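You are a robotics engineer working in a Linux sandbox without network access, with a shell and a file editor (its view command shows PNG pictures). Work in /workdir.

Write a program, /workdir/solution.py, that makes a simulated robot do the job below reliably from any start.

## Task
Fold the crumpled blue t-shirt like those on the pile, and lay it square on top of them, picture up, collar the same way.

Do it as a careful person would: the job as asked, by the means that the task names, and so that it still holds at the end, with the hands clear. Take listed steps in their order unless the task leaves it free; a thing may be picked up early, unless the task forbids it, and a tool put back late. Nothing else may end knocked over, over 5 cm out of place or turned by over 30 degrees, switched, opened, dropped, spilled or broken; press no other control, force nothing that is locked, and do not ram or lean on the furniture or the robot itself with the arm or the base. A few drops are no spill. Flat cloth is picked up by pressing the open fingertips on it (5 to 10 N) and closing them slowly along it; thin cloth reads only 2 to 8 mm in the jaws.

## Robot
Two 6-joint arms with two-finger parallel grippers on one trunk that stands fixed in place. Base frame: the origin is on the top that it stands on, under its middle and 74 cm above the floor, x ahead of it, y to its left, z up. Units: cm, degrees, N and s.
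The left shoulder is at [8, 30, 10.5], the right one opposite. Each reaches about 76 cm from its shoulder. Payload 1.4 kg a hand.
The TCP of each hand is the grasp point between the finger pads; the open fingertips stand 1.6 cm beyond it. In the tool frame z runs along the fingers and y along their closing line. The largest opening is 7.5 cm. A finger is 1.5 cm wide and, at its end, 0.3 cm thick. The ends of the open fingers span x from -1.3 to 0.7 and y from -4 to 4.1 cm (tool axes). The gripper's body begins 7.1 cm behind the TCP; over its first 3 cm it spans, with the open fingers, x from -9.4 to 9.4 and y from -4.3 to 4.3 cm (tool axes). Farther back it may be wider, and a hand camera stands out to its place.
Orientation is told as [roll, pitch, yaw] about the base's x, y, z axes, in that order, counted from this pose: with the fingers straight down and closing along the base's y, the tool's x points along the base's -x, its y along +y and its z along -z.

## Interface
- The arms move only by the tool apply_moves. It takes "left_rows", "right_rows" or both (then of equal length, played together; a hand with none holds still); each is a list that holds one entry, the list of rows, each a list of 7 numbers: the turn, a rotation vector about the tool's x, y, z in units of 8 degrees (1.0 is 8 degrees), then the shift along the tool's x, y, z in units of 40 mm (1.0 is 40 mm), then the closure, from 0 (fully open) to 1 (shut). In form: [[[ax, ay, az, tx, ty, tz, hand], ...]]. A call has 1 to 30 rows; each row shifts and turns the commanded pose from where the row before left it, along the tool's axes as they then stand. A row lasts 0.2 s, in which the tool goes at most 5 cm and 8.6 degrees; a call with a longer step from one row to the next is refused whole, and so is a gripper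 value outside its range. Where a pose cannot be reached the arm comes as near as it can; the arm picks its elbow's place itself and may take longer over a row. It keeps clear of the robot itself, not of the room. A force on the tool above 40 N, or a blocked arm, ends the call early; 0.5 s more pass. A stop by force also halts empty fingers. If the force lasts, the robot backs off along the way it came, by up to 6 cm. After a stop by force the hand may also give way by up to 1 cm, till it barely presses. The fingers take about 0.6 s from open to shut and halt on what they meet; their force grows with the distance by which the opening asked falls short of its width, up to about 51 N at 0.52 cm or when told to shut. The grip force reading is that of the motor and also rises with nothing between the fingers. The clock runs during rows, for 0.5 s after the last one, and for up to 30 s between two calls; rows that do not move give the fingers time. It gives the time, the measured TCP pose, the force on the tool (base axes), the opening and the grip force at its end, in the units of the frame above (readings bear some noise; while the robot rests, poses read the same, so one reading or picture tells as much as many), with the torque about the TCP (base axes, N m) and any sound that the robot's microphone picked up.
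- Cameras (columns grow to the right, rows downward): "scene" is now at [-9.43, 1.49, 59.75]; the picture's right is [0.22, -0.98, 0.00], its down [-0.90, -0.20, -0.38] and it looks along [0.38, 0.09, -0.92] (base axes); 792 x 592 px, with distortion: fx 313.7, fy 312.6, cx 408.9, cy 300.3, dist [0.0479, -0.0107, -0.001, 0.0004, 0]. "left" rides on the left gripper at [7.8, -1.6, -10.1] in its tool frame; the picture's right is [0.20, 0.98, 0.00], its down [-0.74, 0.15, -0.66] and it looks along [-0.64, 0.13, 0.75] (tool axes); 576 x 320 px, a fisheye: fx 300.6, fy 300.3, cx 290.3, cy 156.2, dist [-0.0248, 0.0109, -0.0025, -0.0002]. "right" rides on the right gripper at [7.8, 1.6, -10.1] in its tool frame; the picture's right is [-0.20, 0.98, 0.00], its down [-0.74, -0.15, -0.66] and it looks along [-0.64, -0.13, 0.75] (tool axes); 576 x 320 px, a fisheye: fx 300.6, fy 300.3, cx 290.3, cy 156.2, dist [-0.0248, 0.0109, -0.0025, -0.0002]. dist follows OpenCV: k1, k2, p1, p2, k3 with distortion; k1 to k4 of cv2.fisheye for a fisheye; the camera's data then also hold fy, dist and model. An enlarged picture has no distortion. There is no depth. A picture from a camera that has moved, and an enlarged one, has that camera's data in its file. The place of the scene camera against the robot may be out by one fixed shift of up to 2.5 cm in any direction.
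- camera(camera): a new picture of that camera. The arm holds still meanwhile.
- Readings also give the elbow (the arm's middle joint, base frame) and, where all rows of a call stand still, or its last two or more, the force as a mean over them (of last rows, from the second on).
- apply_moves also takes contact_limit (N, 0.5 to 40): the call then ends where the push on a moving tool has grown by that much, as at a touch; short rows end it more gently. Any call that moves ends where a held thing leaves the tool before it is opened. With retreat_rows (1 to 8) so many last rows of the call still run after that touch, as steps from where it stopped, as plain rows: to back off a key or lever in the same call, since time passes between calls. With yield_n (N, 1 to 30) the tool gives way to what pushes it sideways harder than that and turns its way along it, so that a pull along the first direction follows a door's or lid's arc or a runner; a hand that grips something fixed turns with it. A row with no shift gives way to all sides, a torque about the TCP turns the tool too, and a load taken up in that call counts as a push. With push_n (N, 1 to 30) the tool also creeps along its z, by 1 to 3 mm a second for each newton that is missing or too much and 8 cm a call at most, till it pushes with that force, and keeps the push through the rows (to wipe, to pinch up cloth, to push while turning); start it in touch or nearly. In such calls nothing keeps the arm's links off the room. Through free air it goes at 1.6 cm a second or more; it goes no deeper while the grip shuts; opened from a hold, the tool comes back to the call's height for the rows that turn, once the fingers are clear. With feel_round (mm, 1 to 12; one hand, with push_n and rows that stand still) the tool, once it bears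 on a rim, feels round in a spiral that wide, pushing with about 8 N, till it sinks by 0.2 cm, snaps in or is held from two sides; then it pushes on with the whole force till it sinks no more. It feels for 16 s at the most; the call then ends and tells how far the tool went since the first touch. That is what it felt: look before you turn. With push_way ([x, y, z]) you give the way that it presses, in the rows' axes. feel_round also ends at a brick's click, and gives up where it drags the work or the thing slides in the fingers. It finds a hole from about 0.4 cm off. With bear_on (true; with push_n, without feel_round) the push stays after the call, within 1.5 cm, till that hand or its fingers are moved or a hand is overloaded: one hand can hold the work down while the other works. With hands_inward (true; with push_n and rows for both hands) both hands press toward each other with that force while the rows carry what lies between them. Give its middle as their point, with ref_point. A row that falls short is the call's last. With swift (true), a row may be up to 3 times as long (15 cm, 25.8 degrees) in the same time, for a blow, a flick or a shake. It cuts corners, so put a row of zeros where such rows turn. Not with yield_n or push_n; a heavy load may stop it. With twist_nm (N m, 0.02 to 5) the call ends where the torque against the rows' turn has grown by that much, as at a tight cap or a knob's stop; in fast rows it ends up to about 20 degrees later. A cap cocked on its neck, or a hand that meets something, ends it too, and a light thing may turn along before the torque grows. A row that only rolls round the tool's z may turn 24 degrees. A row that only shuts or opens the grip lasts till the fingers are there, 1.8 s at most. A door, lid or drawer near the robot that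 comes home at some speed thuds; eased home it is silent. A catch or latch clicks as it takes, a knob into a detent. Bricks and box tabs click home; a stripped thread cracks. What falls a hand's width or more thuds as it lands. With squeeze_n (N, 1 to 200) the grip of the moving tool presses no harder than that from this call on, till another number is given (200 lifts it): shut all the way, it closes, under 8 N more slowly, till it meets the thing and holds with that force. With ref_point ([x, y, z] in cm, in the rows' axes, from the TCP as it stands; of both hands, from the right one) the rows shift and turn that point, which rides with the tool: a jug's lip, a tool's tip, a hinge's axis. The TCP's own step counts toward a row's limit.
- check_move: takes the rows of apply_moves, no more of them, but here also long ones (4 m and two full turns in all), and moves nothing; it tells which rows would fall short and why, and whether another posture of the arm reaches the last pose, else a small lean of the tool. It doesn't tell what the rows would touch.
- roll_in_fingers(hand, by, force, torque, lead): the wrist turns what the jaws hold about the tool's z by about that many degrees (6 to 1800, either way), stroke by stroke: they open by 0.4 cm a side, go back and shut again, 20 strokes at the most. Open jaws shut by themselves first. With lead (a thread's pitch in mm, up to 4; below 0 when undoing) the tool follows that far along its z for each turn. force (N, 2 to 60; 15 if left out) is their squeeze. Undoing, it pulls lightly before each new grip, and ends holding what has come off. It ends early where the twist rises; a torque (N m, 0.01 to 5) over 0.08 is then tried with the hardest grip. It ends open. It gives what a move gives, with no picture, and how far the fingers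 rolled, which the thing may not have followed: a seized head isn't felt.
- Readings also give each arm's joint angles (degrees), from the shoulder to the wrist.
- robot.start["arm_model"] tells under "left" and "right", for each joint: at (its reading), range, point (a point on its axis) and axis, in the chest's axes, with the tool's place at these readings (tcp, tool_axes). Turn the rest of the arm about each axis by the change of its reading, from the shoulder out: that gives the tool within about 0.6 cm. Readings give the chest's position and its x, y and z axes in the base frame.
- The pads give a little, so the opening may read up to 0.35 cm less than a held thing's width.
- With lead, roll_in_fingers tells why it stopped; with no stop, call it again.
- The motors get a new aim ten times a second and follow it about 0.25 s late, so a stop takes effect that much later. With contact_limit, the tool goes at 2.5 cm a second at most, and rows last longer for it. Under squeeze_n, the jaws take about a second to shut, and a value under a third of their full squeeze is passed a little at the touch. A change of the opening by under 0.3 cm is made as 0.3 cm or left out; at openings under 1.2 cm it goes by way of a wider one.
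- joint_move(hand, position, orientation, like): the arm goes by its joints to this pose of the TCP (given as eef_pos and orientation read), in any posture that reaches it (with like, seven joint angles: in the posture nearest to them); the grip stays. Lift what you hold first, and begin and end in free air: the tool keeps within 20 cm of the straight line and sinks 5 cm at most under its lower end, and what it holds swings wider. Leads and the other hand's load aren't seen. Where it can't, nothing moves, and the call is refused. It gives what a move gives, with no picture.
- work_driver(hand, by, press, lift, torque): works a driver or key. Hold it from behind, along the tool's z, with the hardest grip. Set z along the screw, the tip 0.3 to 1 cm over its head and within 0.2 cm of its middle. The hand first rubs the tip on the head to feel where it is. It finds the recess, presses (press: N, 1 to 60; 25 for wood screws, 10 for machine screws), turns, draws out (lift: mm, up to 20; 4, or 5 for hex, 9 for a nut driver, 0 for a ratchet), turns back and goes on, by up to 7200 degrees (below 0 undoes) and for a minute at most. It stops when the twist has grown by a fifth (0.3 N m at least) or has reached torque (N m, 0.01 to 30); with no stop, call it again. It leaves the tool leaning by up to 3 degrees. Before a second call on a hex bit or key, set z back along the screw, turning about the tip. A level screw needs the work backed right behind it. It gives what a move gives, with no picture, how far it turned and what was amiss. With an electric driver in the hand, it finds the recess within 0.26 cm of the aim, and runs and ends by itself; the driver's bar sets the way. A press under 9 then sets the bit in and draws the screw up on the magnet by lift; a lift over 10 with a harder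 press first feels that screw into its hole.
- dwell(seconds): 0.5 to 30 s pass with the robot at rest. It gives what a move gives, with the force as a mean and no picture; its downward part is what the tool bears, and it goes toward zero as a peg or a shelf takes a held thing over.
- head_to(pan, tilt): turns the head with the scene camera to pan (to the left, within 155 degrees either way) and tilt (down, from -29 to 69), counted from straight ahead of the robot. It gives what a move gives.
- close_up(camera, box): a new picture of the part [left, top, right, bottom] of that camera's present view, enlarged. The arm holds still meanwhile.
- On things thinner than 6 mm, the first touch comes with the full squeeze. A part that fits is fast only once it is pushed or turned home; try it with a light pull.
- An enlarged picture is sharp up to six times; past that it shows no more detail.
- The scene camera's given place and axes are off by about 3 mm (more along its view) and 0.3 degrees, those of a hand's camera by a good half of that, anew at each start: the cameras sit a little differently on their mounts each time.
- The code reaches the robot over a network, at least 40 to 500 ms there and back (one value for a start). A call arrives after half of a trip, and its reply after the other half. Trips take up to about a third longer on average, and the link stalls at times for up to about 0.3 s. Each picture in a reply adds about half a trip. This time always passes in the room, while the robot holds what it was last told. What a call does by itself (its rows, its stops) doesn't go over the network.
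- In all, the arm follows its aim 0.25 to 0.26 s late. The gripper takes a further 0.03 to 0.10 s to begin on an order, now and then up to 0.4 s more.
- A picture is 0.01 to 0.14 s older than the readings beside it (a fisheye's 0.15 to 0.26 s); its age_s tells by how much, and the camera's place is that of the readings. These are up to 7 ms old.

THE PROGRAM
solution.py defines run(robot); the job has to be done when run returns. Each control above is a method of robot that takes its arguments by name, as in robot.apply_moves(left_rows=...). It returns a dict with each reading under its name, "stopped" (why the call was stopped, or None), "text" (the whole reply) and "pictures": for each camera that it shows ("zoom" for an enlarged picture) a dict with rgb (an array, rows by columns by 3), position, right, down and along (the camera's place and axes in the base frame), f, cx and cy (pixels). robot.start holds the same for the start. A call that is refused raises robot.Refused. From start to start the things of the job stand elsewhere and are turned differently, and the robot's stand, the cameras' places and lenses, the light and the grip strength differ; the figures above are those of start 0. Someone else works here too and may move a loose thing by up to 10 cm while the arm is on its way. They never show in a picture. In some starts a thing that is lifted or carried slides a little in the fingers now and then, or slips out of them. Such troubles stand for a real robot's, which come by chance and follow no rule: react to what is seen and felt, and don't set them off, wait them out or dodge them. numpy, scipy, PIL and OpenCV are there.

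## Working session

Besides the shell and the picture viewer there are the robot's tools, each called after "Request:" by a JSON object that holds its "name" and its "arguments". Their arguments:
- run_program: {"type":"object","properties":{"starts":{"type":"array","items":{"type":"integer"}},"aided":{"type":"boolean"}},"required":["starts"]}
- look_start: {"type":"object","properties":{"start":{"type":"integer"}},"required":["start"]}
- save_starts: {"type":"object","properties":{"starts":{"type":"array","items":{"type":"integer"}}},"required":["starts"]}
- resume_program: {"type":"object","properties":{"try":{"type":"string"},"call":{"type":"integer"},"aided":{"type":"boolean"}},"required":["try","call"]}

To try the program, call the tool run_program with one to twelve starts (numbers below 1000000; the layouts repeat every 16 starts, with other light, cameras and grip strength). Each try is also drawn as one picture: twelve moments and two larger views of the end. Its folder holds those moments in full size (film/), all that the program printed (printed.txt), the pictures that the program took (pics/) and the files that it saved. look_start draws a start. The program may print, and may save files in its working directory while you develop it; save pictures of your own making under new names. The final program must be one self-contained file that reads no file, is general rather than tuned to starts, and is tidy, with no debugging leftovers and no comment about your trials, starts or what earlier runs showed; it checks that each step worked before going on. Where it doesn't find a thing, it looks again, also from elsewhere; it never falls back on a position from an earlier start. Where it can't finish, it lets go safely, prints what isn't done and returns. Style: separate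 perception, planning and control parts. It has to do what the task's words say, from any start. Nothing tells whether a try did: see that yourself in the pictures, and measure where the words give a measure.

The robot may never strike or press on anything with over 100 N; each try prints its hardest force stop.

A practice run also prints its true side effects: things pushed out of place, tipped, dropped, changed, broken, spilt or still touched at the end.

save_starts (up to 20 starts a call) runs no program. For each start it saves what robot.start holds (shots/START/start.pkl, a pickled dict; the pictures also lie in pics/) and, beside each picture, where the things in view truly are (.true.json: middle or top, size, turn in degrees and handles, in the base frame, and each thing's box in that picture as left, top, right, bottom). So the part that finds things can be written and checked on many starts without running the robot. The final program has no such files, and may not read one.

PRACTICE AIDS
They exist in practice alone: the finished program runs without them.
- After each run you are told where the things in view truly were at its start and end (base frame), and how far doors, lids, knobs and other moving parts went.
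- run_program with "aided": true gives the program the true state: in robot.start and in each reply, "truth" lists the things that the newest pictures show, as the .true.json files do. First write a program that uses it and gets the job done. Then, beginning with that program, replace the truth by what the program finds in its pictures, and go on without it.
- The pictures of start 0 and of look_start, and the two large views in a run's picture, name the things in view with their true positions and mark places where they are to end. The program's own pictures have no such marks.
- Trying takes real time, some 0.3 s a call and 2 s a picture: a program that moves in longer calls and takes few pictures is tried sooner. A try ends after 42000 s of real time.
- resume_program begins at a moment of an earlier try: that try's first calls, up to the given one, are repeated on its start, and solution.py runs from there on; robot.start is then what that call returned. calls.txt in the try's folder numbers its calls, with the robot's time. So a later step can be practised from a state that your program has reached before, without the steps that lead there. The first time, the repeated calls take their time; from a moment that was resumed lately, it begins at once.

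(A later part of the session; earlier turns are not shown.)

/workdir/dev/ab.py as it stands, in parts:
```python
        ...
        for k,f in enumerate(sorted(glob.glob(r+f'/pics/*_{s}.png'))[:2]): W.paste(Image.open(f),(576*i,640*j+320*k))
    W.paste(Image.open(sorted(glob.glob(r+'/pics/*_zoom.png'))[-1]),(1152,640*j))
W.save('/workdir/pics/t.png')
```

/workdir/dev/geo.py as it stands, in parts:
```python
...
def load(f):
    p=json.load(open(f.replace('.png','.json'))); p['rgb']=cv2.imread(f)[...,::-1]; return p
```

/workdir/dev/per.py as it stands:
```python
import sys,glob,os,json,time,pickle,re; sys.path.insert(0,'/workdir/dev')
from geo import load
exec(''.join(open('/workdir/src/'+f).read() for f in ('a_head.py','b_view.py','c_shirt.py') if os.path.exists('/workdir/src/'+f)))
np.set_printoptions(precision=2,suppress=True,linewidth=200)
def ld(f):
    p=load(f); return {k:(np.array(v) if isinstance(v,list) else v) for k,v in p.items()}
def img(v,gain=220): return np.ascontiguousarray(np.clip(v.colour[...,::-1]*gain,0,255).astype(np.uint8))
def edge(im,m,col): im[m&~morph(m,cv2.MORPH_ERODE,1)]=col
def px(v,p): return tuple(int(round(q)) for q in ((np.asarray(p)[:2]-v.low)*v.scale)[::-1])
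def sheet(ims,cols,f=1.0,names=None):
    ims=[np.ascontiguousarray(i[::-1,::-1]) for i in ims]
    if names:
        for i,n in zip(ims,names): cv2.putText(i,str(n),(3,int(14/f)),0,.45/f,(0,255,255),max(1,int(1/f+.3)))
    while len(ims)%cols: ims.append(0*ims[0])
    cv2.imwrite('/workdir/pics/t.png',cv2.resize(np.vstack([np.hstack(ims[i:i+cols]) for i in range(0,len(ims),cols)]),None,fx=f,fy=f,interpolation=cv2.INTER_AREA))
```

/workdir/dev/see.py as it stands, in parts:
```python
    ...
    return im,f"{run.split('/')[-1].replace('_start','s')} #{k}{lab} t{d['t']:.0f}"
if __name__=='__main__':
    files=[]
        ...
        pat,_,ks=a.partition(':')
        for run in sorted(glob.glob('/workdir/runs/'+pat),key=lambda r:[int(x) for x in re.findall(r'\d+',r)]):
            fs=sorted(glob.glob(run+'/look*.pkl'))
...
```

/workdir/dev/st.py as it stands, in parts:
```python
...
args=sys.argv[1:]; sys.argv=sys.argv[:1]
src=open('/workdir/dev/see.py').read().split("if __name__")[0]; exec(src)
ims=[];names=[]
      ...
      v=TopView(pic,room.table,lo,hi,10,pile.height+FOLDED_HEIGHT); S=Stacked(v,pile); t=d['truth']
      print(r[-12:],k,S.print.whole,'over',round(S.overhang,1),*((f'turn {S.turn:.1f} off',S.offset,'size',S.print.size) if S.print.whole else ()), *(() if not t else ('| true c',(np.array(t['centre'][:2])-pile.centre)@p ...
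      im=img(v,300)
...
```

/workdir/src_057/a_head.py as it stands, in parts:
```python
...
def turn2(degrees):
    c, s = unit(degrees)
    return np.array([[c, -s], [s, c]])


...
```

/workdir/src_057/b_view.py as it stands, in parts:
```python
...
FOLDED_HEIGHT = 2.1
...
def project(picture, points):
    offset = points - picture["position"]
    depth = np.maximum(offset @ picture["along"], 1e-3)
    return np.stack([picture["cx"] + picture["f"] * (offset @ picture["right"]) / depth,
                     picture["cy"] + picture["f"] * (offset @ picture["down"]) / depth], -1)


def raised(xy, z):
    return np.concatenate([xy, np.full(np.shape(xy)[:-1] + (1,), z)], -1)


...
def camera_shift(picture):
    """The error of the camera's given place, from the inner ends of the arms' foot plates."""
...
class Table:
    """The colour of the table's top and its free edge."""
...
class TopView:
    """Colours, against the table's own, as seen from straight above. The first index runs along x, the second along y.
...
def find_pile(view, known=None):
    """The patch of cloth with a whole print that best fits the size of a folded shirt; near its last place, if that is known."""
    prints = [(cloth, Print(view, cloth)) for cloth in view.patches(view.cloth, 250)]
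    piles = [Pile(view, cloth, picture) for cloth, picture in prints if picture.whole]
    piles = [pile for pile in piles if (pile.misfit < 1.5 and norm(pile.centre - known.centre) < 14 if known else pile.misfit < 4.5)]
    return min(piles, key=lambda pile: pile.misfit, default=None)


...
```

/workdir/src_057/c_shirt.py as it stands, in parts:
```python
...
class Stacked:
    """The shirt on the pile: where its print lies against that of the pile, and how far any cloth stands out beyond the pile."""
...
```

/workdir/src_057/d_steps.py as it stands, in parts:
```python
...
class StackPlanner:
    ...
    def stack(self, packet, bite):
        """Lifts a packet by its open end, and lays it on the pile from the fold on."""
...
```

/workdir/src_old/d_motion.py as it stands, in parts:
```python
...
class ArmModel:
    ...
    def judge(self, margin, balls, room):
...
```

```bash
cd /workdir; cat > dev/judge.py <<'EOF'
# judge.py run-glob ... : the pile before and after, from the pictures of a final-build run
import sys
args=sys.argv[1:]; sys.argv=sys.argv[:1]
exec(open('/workdir/dev/see.py').read().split("if __name__")[0])
AREA=(0,-42),(88,52)
raw=[];top=[];names=[]
for pat in args:
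  for r in sorted(glob.glob('/workdir/runs/'+pat),key=lambda r:[int(x) for x in re.findall(r'\d+',r)]):
    zs=sorted(glob.glob(r+'/pics/*_zoom.png'),key=lambda f:int(os.path.basename(f).split('_')[0]))
    shift=camera_shift(ld(zs[0]))
    def P(f,s=None):
        p=ld(f); p['position']=p['position']+(shift if s is None else s); return p
    first=P(zs[1]); table=Table(first); pile=find_pile(TopView(first,table,*AREA,5,0.0))
    last=P(zs[-1])
    lo,hi=pile.centre-22,pile.centre+22
    v=TopView(last,table,lo,hi,10,pile.height+FOLDED_HEIGHT); S=Stacked(v,pile)
    print(r[-9:],'pile',pile.centre,'up %.1f h %.1f'%(pile.up,pile.height),S.print.whole,'over',round(S.overhang,1),*((f'turn {S.turn:.1f} off',S.offset,'size',S.print.size) if S.print.whole else ()))
    im=np.ascontiguousarray(last['rgb'][...,::-1]).copy()
    box=pile.centre+(np.array([[1,1],[1,-1],[-1,-1],[-1,1]])*[9.45,11.45])@pile.axes.T
    allp=[]
    for z,col in ((pile.height+1.0,(0,255,255)),(0.5,(0,200,0))):
        q=project(last,raised(box,z)); allp.append(q)
    q=np.vstack(allp); c=(q.min(0)+q.max(0))/2; h=(q.max(0)-q.min(0)).max()*0.58
    k=640/(2*h); M=np.array([[k,0,320-k*c[0]],[0,k,260-k*c[1]]])
    out=cv2.warpAffine(im,M,(640,520),flags=cv2.INTER_CUBIC)
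    out=(255*np.clip(out/np.percentile(out,99.5),0,1)**0.75).astype(np.uint8)
    for q,col in zip(allp,((0,255,255),)):
        cv2.polylines(out,[(q@M[:,:2].T+M[:,2]).round().astype(np.int32)],True,col,1,cv2.LINE_AA)
    cv2.putText(out,r.split('start')[-1],(5,22),0,.7,(0,0,255),2); raw.append(out)
for i in range(0,len(raw),6):
    g=raw[i:i+6]
    while len(g)%3: g.append(0*g[0])
    cv2.imwrite(f'/workdir/pics/j{i//6}.png',np.vstack([np.hstack(g[j:j+3]) for j in range(0,len(g),3)]))
EOF
python3 dev/judge.py '057_*'
```

```text
start1002 pile [53.7  32.16] up 135.0 h 4.2 True over 0.2 turn 2.8 off [0.46 0.29] size [12.09  7.76]
start1003 pile [46.63 25.26] up 136.8 h 4.2 True over 1.4 turn -5.8 off [ 0.58 -1.85] size [12.44  7.02]
start1004 pile [53.69 32.69] up 135.0 h 4.2 True over 0.6 turn 3.0 off [1.83 0.14] size [12.57  7.81]
start1005 pile [ 70.69 -15.63] up 90.1 h 4.2 True over 1.3 turn -3.1 off [ 1.49 -0.63] size [13.88  7.92]
start1006 pile [46.42 25.05] up 136.1 h 4.2 True over 0.7 turn -4.4 off [1.15 0.22] size [12.2   7.76]
start1007 pile [46.71 25.01] up 134.9 h 4.2 True over 0.7 turn -1.2 off [ 0.59 -0.52] size [12.49  7.9 ]
start1008 pile [43.01 21.47] up 135.7 h 4.2 True over 1.4 turn -5.9 off [-0.35 -0.19] size [11.92  7.91]
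start1009 pile [46.68 25.11] up 135.7 h 4.2 True over 1.2 turn 3.8 off [-0.52 -0.34] size [11.95  7.98]
start1010 pile [43.1  21.55] up 136.2 h 4.2 True over 0.2 turn -1.2 off [-0.82  0.27] size [12.01  7.52]
start1011 pile [46.35 25.2 ] up 134.9 h 4.2 True over 0.0 turn -1.3 off [-0.62 -0.5 ] size [12.32  8.04]
start1012 pile [46.78 24.99] up 135.9 h 4.2 True over 1.4 turn 6.2 off [-0.7   0.07] size [12.07  8.04]
start1013 pile [46.58 25.03] up 136.1 h 4.2 True over 0.1 turn -1.0 off [ 0.13 -0.71] size [12.39  7.59]
```

View /workdir/pics/j0.png

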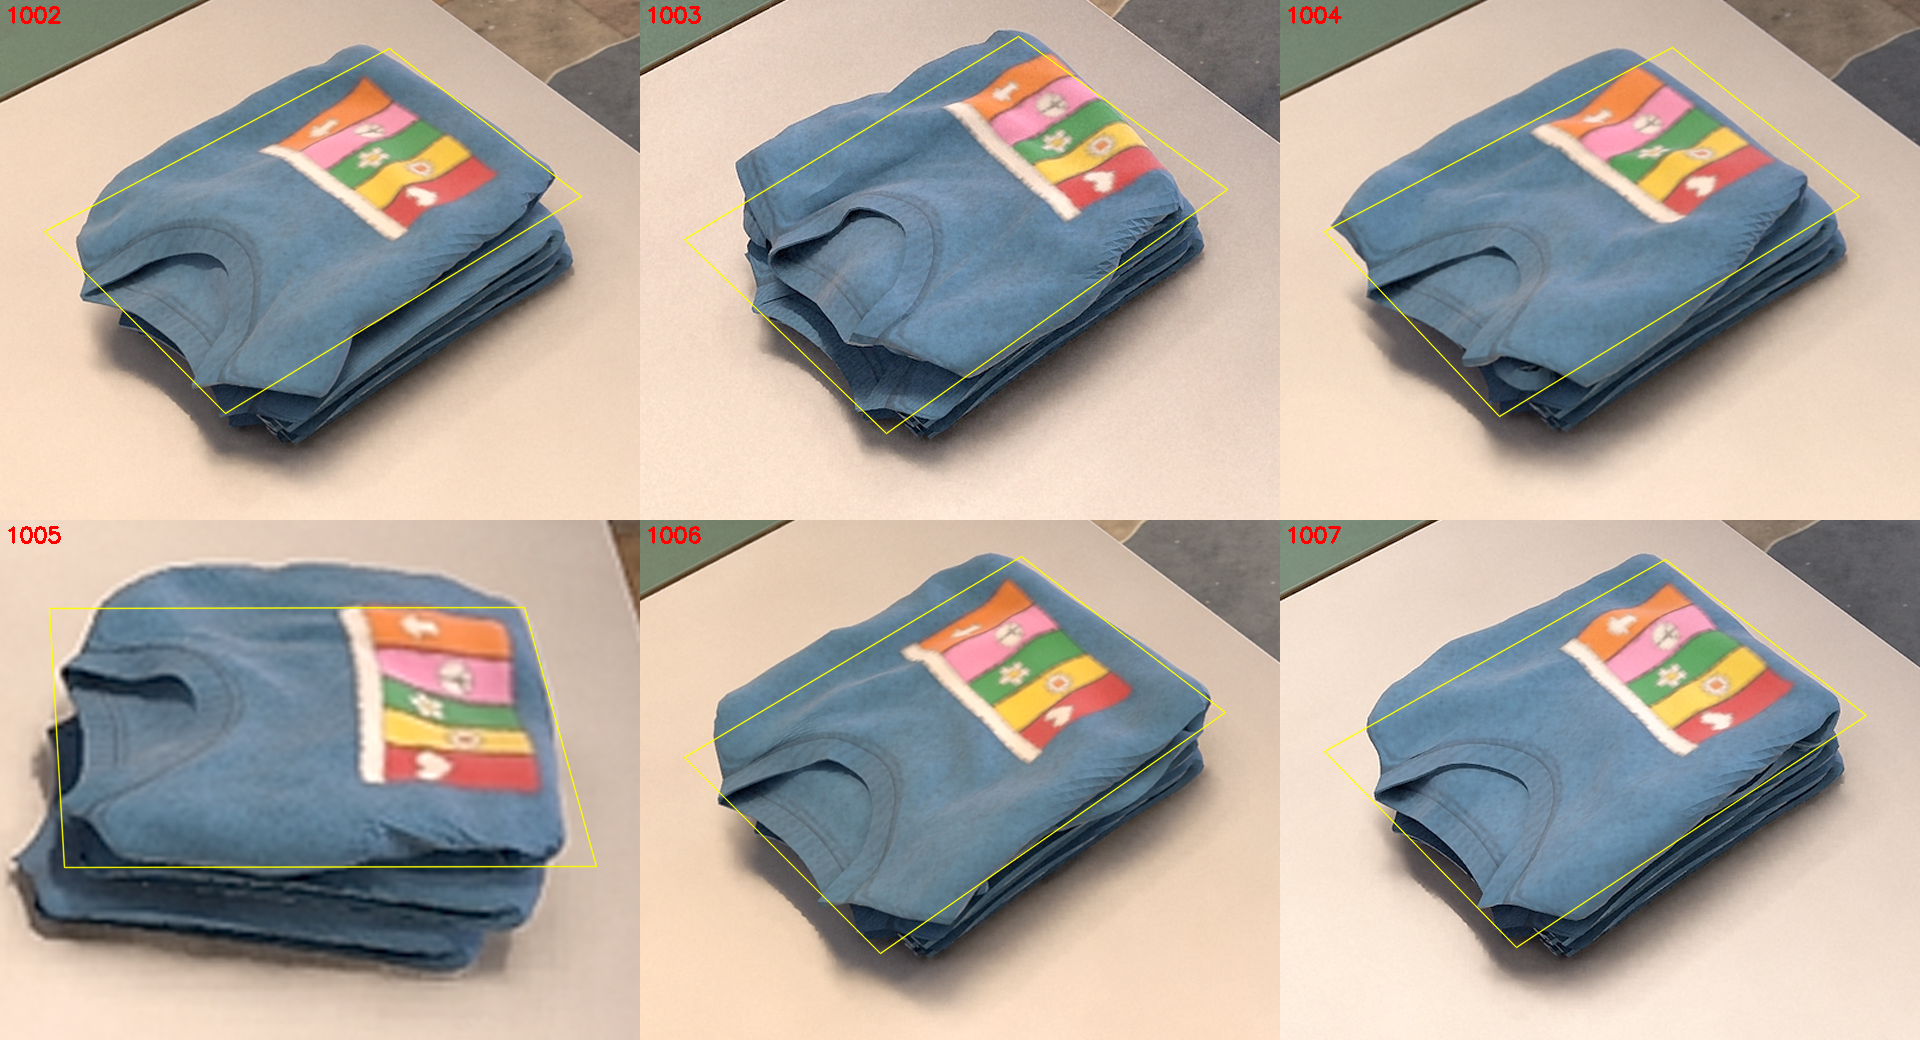

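View /workdir/pics/j1.png

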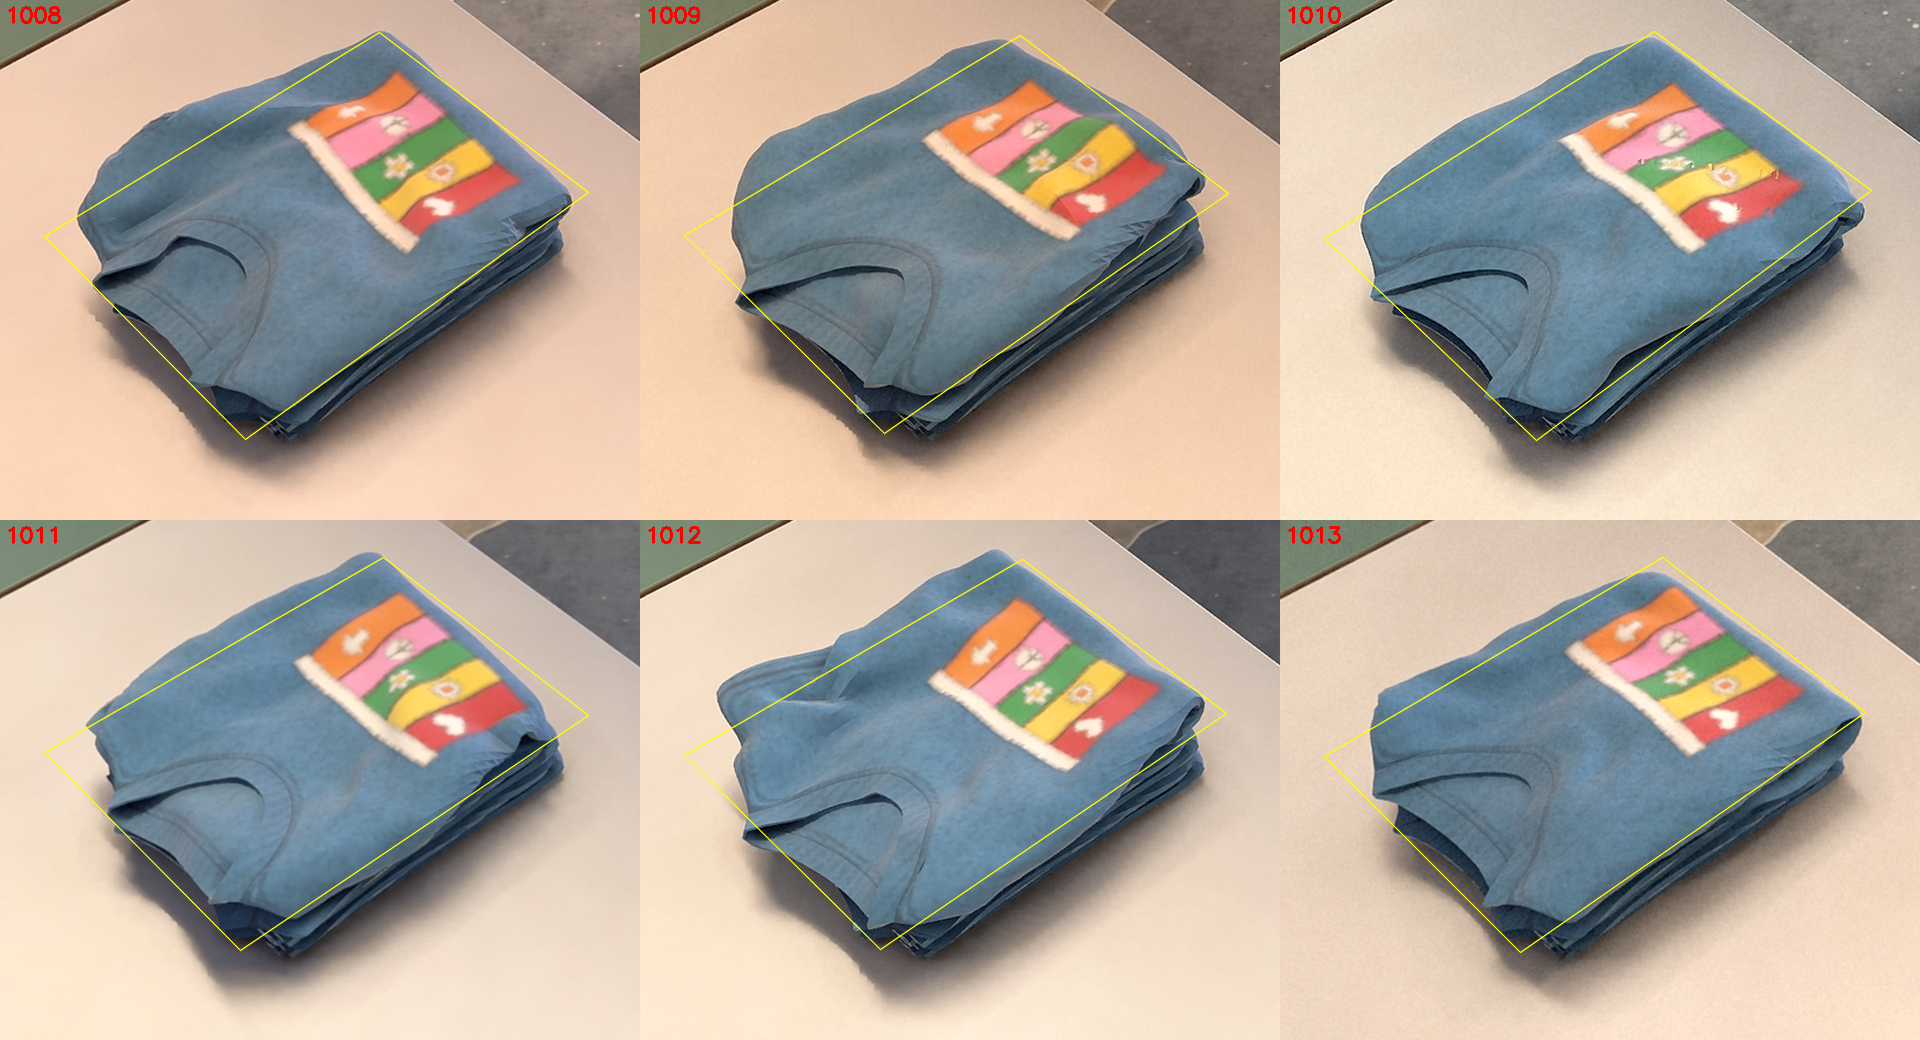

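```bash
cd /workdir; cat > dev/judge2.py <<'EOF'
# judge2.py z run-glob ... : end picture from above, in the pile's axes (collar up), with the pile's true outline
import sys
args=sys.argv[1:]; sys.argv=sys.argv[:1]
exec(open('/workdir/dev/see.py').read().split("if __name__")[0])
TRUE={'A':((42.7,21.7),136),'B':((46.2,25.2),136),'C':((53.3,32.3),136),'D':((70.5,-14.9),90)}
def lay(n):
    n%=16; return 'A' if n in(0,2) else 'C' if n in(8,9,10,12) else 'D' if n==13 else 'B'
Z=float(args[0]); ims=[]; K=14
for pat in args[1:]:
  for r in sorted(glob.glob('/workdir/runs/'+pat),key=lambda r:[int(x) for x in re.findall(r'\d+',r)]):
    n=int(r.split('start')[-1]); c,up=TRUE[lay(n)]; c=np.array(c); ax=turn2(up-90)
    zs=sorted(glob.glob(r+'/pics/*_zoom.png'),key=lambda f:int(os.path.basename(f).split('_')[0]))
    shift=camera_shift(ld(zs[0])); last=ld(zs[-1]); last['position']=last['position']+shift
    j,i=np.meshgrid(np.arange(32*K),np.arange(34*K)); loc=np.stack([(j/K-16),(17-i/K)],-1)
    q=project(last,raised(c+loc@ax.T,Z)).astype(np.float32)
    im=cv2.remap(np.ascontiguousarray(last['rgb'][...,::-1]),q[...,0],q[...,1],cv2.INTER_CUBIC)
    im=(255*np.clip(im/np.percentile(im,99.5),0,1)**0.75).astype(np.uint8)
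    for d,col in((0,(0,255,255)),(1.5,(0,140,255)),(2.5,(0,0,255)),(-2.5,(0,0,255))):
        cv2.rectangle(im,(int((16-9.45-d)*K),int((17-11.45-d)*K)),(int((16+9.45+d)*K),int((17+11.45+d)*K)),col,1)
    cv2.putText(im,str(n),(5,20),0,.7,(0,0,0),2); ims.append(im)
while len(ims)%4: ims.append(0*ims[0])
cv2.imwrite('/workdir/pics/t.png',np.vstack([np.hstack(ims[j:j+4]) for j in range(0,len(ims),4)]))
EOF
python3 dev/judge2.py 6.5 '057_*'; grep -h "true c" -r /dev/null; python3 - <<'EOF'
import pickle,glob
for f in sorted(glob.glob('/workdir/runs/05[3-6]_*/look*.pkl')):
    d=pickle.load(open(f,'rb')); t=d.get('truth')
    if t and t['centre'][2]>4: print(f[-28:],{k:v for k,v in t.items() if k not in('box',)}); 
EOF
```

```text
/runs/053_start81/look11.pkl {'name': 'blue t-shirt', 'centre': [47.8, 25.4, 5.4], 'corners': [[34.5, 27.5, 5.6], [46.8, 11.9, 5.3], [60.5, 24.2, 6.2], [47.5, 38.7, 5.6]], 'top_z': 7.7, 'own_corners': [[38.0, 29.5, 4.4], [46.6, 34.3, 5.1], [44.8, 29.6, 4.8], [45.2, 27.6, 4.6]], 'lies_open': 0.28, 'neck': [41.0, 34.2, 4.3]}
/runs/053_start82/look11.pkl {'name': 'blue t-shirt', 'centre': [45.3, 21.1, 5.4], 'corners': [[46.2, 33.9, 5.9], [30.9, 21.3, 4.4], [44.6, 8.0, 5.0], [57.5, 20.0, 5.8]], 'top_z': 8.5, 'own_corners': [[36.6, 23.8, 4.8], [44.3, 31.3, 5.3], [45.1, 26.3, 4.9], [43.7, 25.1, 4.7]], 'lies_open': 0.29, 'neck': [35.9, 28.5, 4.3]}
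/runs/053_start84/look11.pkl {'name': 'blue t-shirt', 'centre': [47.8, 25.1, 5.3], 'corners': [[34.3, 26.7, 6.2], [46.7, 11.7, 5.5], [60.8, 24.0, 5.8], [48.7, 38.5, 3.9]], 'top_z': 7.6, 'own_corners': [[37.5, 28.9, 4.6], [45.2, 36.1, 5.0], [43.5, 28.3, 4.8], [46.8, 28.6, 4.7]], 'lies_open': 0.29, 'neck': [39.6, 32.4, 4.3]}
/runs/053_start85/look11.pkl {'name': 'blue t-shirt', 'centre': [47.8, 24.2, 5.3], 'corners': [[34.4, 25.9, 5.1], [46.8, 11.2, 5.5], [60.4, 21.9, 6.0], [47.6, 37.9, 5.5]], 'top_z': 7.4, 'own_corners': [[39.5, 29.9, 4.6], [45.2, 35.8, 4.9], [43.0, 24.5, 5.8], [46.9, 29.6, 4.7]], 'lies_open': 0.27, 'neck': [40.6, 33.1, 4.3]}
/runs/053_start86/look11.pkl {'name': 'blue t-shirt', 'centre': [48.0, 25.4, 5.4], 'corners': [[35.1, 27.4, 6.2], [47.4, 12.4, 5.7], [60.4, 24.3, 4.9], [47.4, 39.1, 4.7]], 'top_z': 7.6, 'own_corners': [[37.5, 30.5, 5.0], [46.6, 38.6, 5.2], [43.7, 31.0, 4.7], [44.9, 20.4, 6.4]], 'lies_open': 0.28, 'neck': [39.7, 32.5, 4.6]}
/runs/053_start87/look09.pkl {'name': 'blue t-shirt', 'centre': [47.7, 24.5, 5.3], 'corners': [[33.6, 26.1, 4.2], [46.6, 11.5, 5.8], [60.2, 22.5, 5.8], [49.1, 37.3, 5.5]], 'top_z': 7.8, 'own_corners': [[35.6, 28.8, 4.3], [44.8, 36.0, 4.8], [44.2, 26.4, 5.0], [48.1, 29.2, 4.9]], 'lies_open': 0.27, 'neck': [41.2, 31.9, 5.0]}
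/runs/053_start88/look11.pkl {'name': 'blue t-shirt', 'centre': [55.0, 32.0, 5.3], 'corners': [[55.8, 45.6, 5.6], [41.4, 32.7, 5.2], [55.8, 19.1, 5.0], [68.0, 31.4, 5.1]], 'top_z': 7.6, 'own_corners': [[44.4, 35.6, 4.9], [52.7, 42.5, 4.8], [52.3, 34.5, 5.0], [49.0, 31.2, 6.0]], 'lies_open': 0.28, 'neck': [46.9, 39.5, 4.3]}
/runs/053_start89/look11.pkl {'name': 'blue t-shirt', 'centre': [54.7, 31.4, 5.5], 'corners': [[41.6, 31.6, 5.8], [54.3, 18.3, 5.3], [67.2, 29.4, 4.9], [55.6, 44.1, 4.1]], 'top_z': 7.5, 'own_corners': [[44.5, 35.7, 4.3], [53.6, 39.8, 4.3], [51.3, 34.8, 5.8], [50.0, 30.7, 6.5]], 'lies_open': 0.26, 'neck': [48.1, 39.5, 4.3]}
/runs/053_start90/look11.pkl {'name': 'blue t-shirt', 'centre': [54.3, 32.1, 5.2], 'corners': [[53.7, 46.1, 6.0], [40.3, 30.1, 5.1], [54.1, 19.0, 6.1], [67.7, 31.3, 5.5]], 'top_z': 7.3, 'own_corners': [[43.7, 35.3, 4.3], [51.9, 42.6, 4.8], [50.1, 35.9, 5.3], [49.5, 36.8, 4.7]], 'lies_open': 0.3, 'neck': [46.5, 40.1, 4.3]}
runs/054_start100/look11.pkl {'name': 'blue t-shirt', 'centre': [47.0, 24.6, 5.3], 'corners': [[46.4, 38.6, 5.4], [33.4, 27.1, 5.7], [47.9, 11.6, 6.0], [60.2, 25.3, 6.3]], 'top_z': 8.2, 'own_corners': [[36.2, 28.4, 5.1], [44.9, 36.8, 5.2], [42.7, 28.7, 5.1], [44.6, 29.3, 4.6]], 'lies_open': 0.28, 'neck': [37.6, 30.6, 4.5]}
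/runs/054_start45/look12.pkl {'name': 'blue t-shirt', 'centre': [55.7, 20.1, 5.5], 'corners': [[56.7, 34.8, 5.5], [42.3, 22.8, 5.8], [55.0, 7.7, 5.9], [68.1, 17.7, 5.5]], 'top_z': 8.0, 'own_corners': [[45.6, 23.1, 4.4], [55.0, 30.3, 4.3], [50.9, 23.0, 4.6], [55.3, 22.7, 5.1]], 'lies_open': 0.28, 'neck': [47.7, 28.8, 4.3]}
/runs/054_start92/look12.pkl {'name': 'blue t-shirt', 'centre': [53.4, 33.2, 5.3], 'corners': [[53.3, 47.0, 4.2], [40.1, 30.8, 5.0], [55.0, 20.1, 5.9], [66.2, 33.2, 5.7]], 'top_z': 7.7, 'own_corners': [[42.6, 36.2, 5.3], [50.9, 45.3, 5.2], [50.1, 35.7, 4.6], [48.9, 36.1, 5.0]], 'lies_open': 0.3, 'neck': [44.5, 38.9, 4.3]}
/runs/054_start94/look09.pkl {'name': 'blue t-shirt', 'centre': [47.3, 24.0, 5.3], 'corners': [[47.3, 38.1, 4.5], [32.7, 23.4, 5.1], [48.8, 10.6, 5.7], [60.1, 25.1, 5.5]], 'top_z': 7.5, 'own_corners': [[37.7, 26.5, 5.0], [48.4, 38.0, 4.2], [43.4, 27.7, 5.7], [45.0, 28.0, 4.6]], 'lies_open': 0.31, 'neck': [37.2, 30.7, 4.4]}
/runs/054_start95/look11.pkl {'name': 'blue t-shirt', 'centre': [48.1, 25.0, 5.3], 'corners': [[45.8, 37.3, 5.3], [34.7, 24.7, 5.9], [49.1, 11.6, 5.1], [61.1, 25.7, 6.0]], 'top_z': 8.3, 'own_corners': [[38.8, 30.1, 4.6], [43.6, 34.9, 5.0], [43.7, 27.7, 5.4], [47.3, 29.6, 4.9]], 'lies_open': 0.28, 'neck': [39.1, 31.2, 4.6]}
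/runs/054_start95/look25.pkl {'name': 'blue t-shirt', 'centre': [47.0, 24.3, 5.4], 'corners': [[33.6, 24.8, 5.2], [46.9, 11.2, 5.8], [59.9, 22.9, 6.5], [46.4, 37.9, 6.0]], 'top_z': 7.5, 'own_corners': [[38.9, 30.0, 4.6], [43.8, 33.1, 4.9], [42.3, 27.8, 5.4], [44.3, 28.7, 4.8]], 'lies_open': 0.28, 'neck': [38.4, 32.5, 4.3]}
/runs/054_start97/look11.pkl {'name': 'blue t-shirt', 'centre': [46.9, 24.5, 5.4], 'corners': [[45.7, 38.2, 6.1], [33.9, 25.0, 4.9], [47.5, 11.6, 5.0], [59.0, 23.1, 5.1]], 'top_z': 7.8, 'own_corners': [[37.9, 28.9, 5.0], [43.2, 33.8, 5.1], [41.9, 29.1, 4.7], [47.3, 29.8, 5.1]], 'lies_open': 0.28, 'neck': [37.4, 31.7, 4.3]}
/runs/054_start98/look12.pkl {'name': 'blue t-shirt', 'centre': [44.2, 20.5, 5.4], 'corners': [[43.9, 33.6, 5.8], [30.4, 22.2, 4.9], [45.4, 7.8, 6.2], [57.0, 20.1, 5.8]], 'top_z': 7.6, 'own_corners': [[35.6, 24.5, 4.3], [41.2, 30.3, 5.1], [43.8, 23.0, 4.7], [42.3, 18.4, 6.6]], 'lies_open': 0.28, 'neck': [34.8, 28.3, 4.5]}
/runs/054_start99/look11.pkl {'name': 'blue t-shirt', 'centre': [48.0, 25.2, 5.3], 'corners': [[47.3, 38.9, 4.0], [34.2, 23.6, 4.9], [48.4, 12.0, 4.6], [61.0, 24.8, 6.1]], 'top_z': 7.3, 'own_corners': [[37.1, 29.3, 4.6], [45.7, 37.1, 5.4], [43.6, 27.8, 5.7], [46.9, 29.6, 4.7]], 'lies_open': 0.29, 'neck': [38.4, 30.7, 4.3]}
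runs/056_start101/look13.pkl {'name': 'blue t-shirt', 'centre': [47.6, 24.3, 5.3], 'corners': [[46.5, 38.1, 6.4], [34.2, 24.1, 5.1], [47.6, 10.9, 6.5], [60.4, 23.7, 5.2]], 'top_z': 7.5, 'own_corners': [[38.1, 27.8, 4.6], [44.2, 35.4, 4.6], [43.8, 26.3, 5.3], [44.6, 29.0, 5.1]], 'lies_open': 0.29, 'neck': [39.7, 33.3, 4.3]}
runs/056_start101/look25.pkl {'name': 'blue t-shirt', 'centre': [47.7, 24.0, 5.4], 'corners': [[45.7, 37.1, 6.1], [33.9, 22.8, 4.5], [48.4, 11.4, 6.0], [60.4, 23.3, 5.7]], 'top_z': 7.5, 'own_corners': [[40.0, 27.2, 5.4], [45.5, 34.6, 4.5], [42.6, 25.4, 6.1], [44.8, 29.8, 5.4]], 'lies_open': 0.28, 'neck': [39.5, 32.6, 4.3]}
runs/056_start102/look28.pkl {'name': 'blue t-shirt', 'centre': [48.0, 24.5, 5.4], 'corners': [[45.7, 37.5, 7.1], [34.9, 26.3, 5.4], [48.8, 11.9, 5.7], [60.6, 23.2, 6.0]], 'top_z': 8.5, 'own_corners': [[39.8, 30.1, 4.6], [45.3, 34.4, 5.0], [44.9, 27.9, 5.4], [48.7, 28.1, 5.1]], 'lies_open': 0.27, 'neck': [38.7, 31.9, 4.3]}
runs/056_start103/look22.pkl {'name': 'blue t-shirt', 'centre': [47.4, 24.4, 5.4], 'corners': [[34.0, 24.6, 5.5], [47.1, 12.0, 4.7], [60.5, 23.1, 5.8], [47.9, 37.4, 4.9]], 'top_z': 7.4, 'own_corners': [[37.6, 29.5, 4.6], [43.2, 33.3, 4.9], [42.5, 27.3, 5.2], [45.9, 29.2, 4.7]], 'lies_open': 0.27, 'neck': [40.3, 32.7, 4.3]}
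runs/056_start106/look13.pkl {'name': 'blue t-shirt', 'centre': [53.4, 30.7, 5.3], 'corners': [[51.6, 44.8, 5.1], [39.6, 28.3, 3.5], [55.5, 17.6, 5.2], [67.3, 31.7, 5.7]], 'top_z': 7.2, 'own_corners': [[43.1, 31.7, 4.7], [49.9, 37.9, 5.0], [48.5, 32.7, 5.3], [48.4, 35.5, 4.6]], 'lies_open': 0.3, 'neck': [44.9, 38.2, 4.3]}
runs/056_start106/look26.pkl {'name': 'blue t-shirt', 'centre': [53.7, 30.6, 5.3], 'corners': [[50.6, 44.2, 6.6], [40.6, 28.0, 4.7], [56.2, 17.5, 4.9], [66.7, 31.5, 5.7]], 'top_z': 8.1, 'own_corners': [[43.3, 31.8, 4.8], [49.9, 40.3, 4.4], [48.3, 32.2, 5.6], [49.2, 34.9, 4.8]], 'lies_open': 0.29, 'neck': [44.2, 37.1, 4.3]}
runs/056_start112/look09.pkl {'name': 'blue t-shirt', 'centre': [44.1, 20.6, 5.4], 'corners': [[30.8, 21.5, 4.9], [43.3, 7.7, 5.6], [56.9, 20.4, 5.9], [43.5, 33.9, 6.9]], 'top_z': 8.2, 'own_corners': [[37.0, 24.9, 4.9], [41.1, 32.1, 4.7], [41.3, 23.5, 4.7], [43.3, 23.8, 4.7]], 'lies_open': 0.29, 'neck': [36.6, 29.4, 4.3]}
runs/056_start112/look21.pkl {'name': 'blue t-shirt', 'centre': [44.1, 21.0, 5.4], 'corners': [[43.7, 34.5, 7.3], [30.9, 19.8, 4.7], [44.0, 7.4, 4.5], [56.5, 20.6, 6.4]], 'top_z': 8.0, 'own_corners': [[35.1, 25.1, 4.7], [41.1, 33.0, 4.9], [40.5, 24.5, 5.3], [43.2, 24.0, 4.8]], 'lies_open': 0.28, 'neck': [35.8, 27.8, 4.3]}
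runs/056_start114/look13.pkl {'name': 'blue t-shirt', 'centre': [43.6, 20.8, 5.5], 'corners': [[43.1, 34.2, 4.9], [29.7, 22.3, 4.7], [44.0, 7.7, 5.1], [56.4, 19.6, 5.9]], 'top_z': 8.8, 'own_corners': [[34.8, 23.6, 4.3], [41.4, 31.2, 4.6], [43.7, 24.8, 4.7], [40.3, 25.7, 4.6]], 'lies_open': 0.29, 'neck': [35.6, 29.4, 4.3]}
runs/056_start114/look26.pkl {'name': 'blue t-shirt', 'centre': [43.7, 20.9, 5.5], 'corners': [[43.5, 34.3, 5.4], [30.0, 22.8, 5.2], [44.7, 8.2, 5.7], [56.2, 21.1, 6.3]], 'top_z': 8.2, 'own_corners': [[37.0, 25.0, 5.3], [42.7, 33.9, 5.5], [40.0, 24.6, 5.0], [42.0, 26.1, 4.7]], 'lies_open': 0.28, 'neck': [34.7, 28.6, 4.3]}
runs/056_start317/look12.pkl {'name': 'blue t-shirt', 'centre': [56.3, 16.2, 5.3], 'corners': [[58.3, 29.3, 5.3], [42.9, 18.3, 4.5], [55.2, 2.9, 5.1], [68.9, 13.8, 5.2]], 'top_z': 7.6, 'own_corners': [[49.6, 23.3, 4.3], [56.5, 28.1, 5.0], [51.3, 20.0, 5.2], [55.4, 19.6, 5.0]], 'lies_open': 0.28, 'neck': [48.4, 24.0, 4.3]}
```

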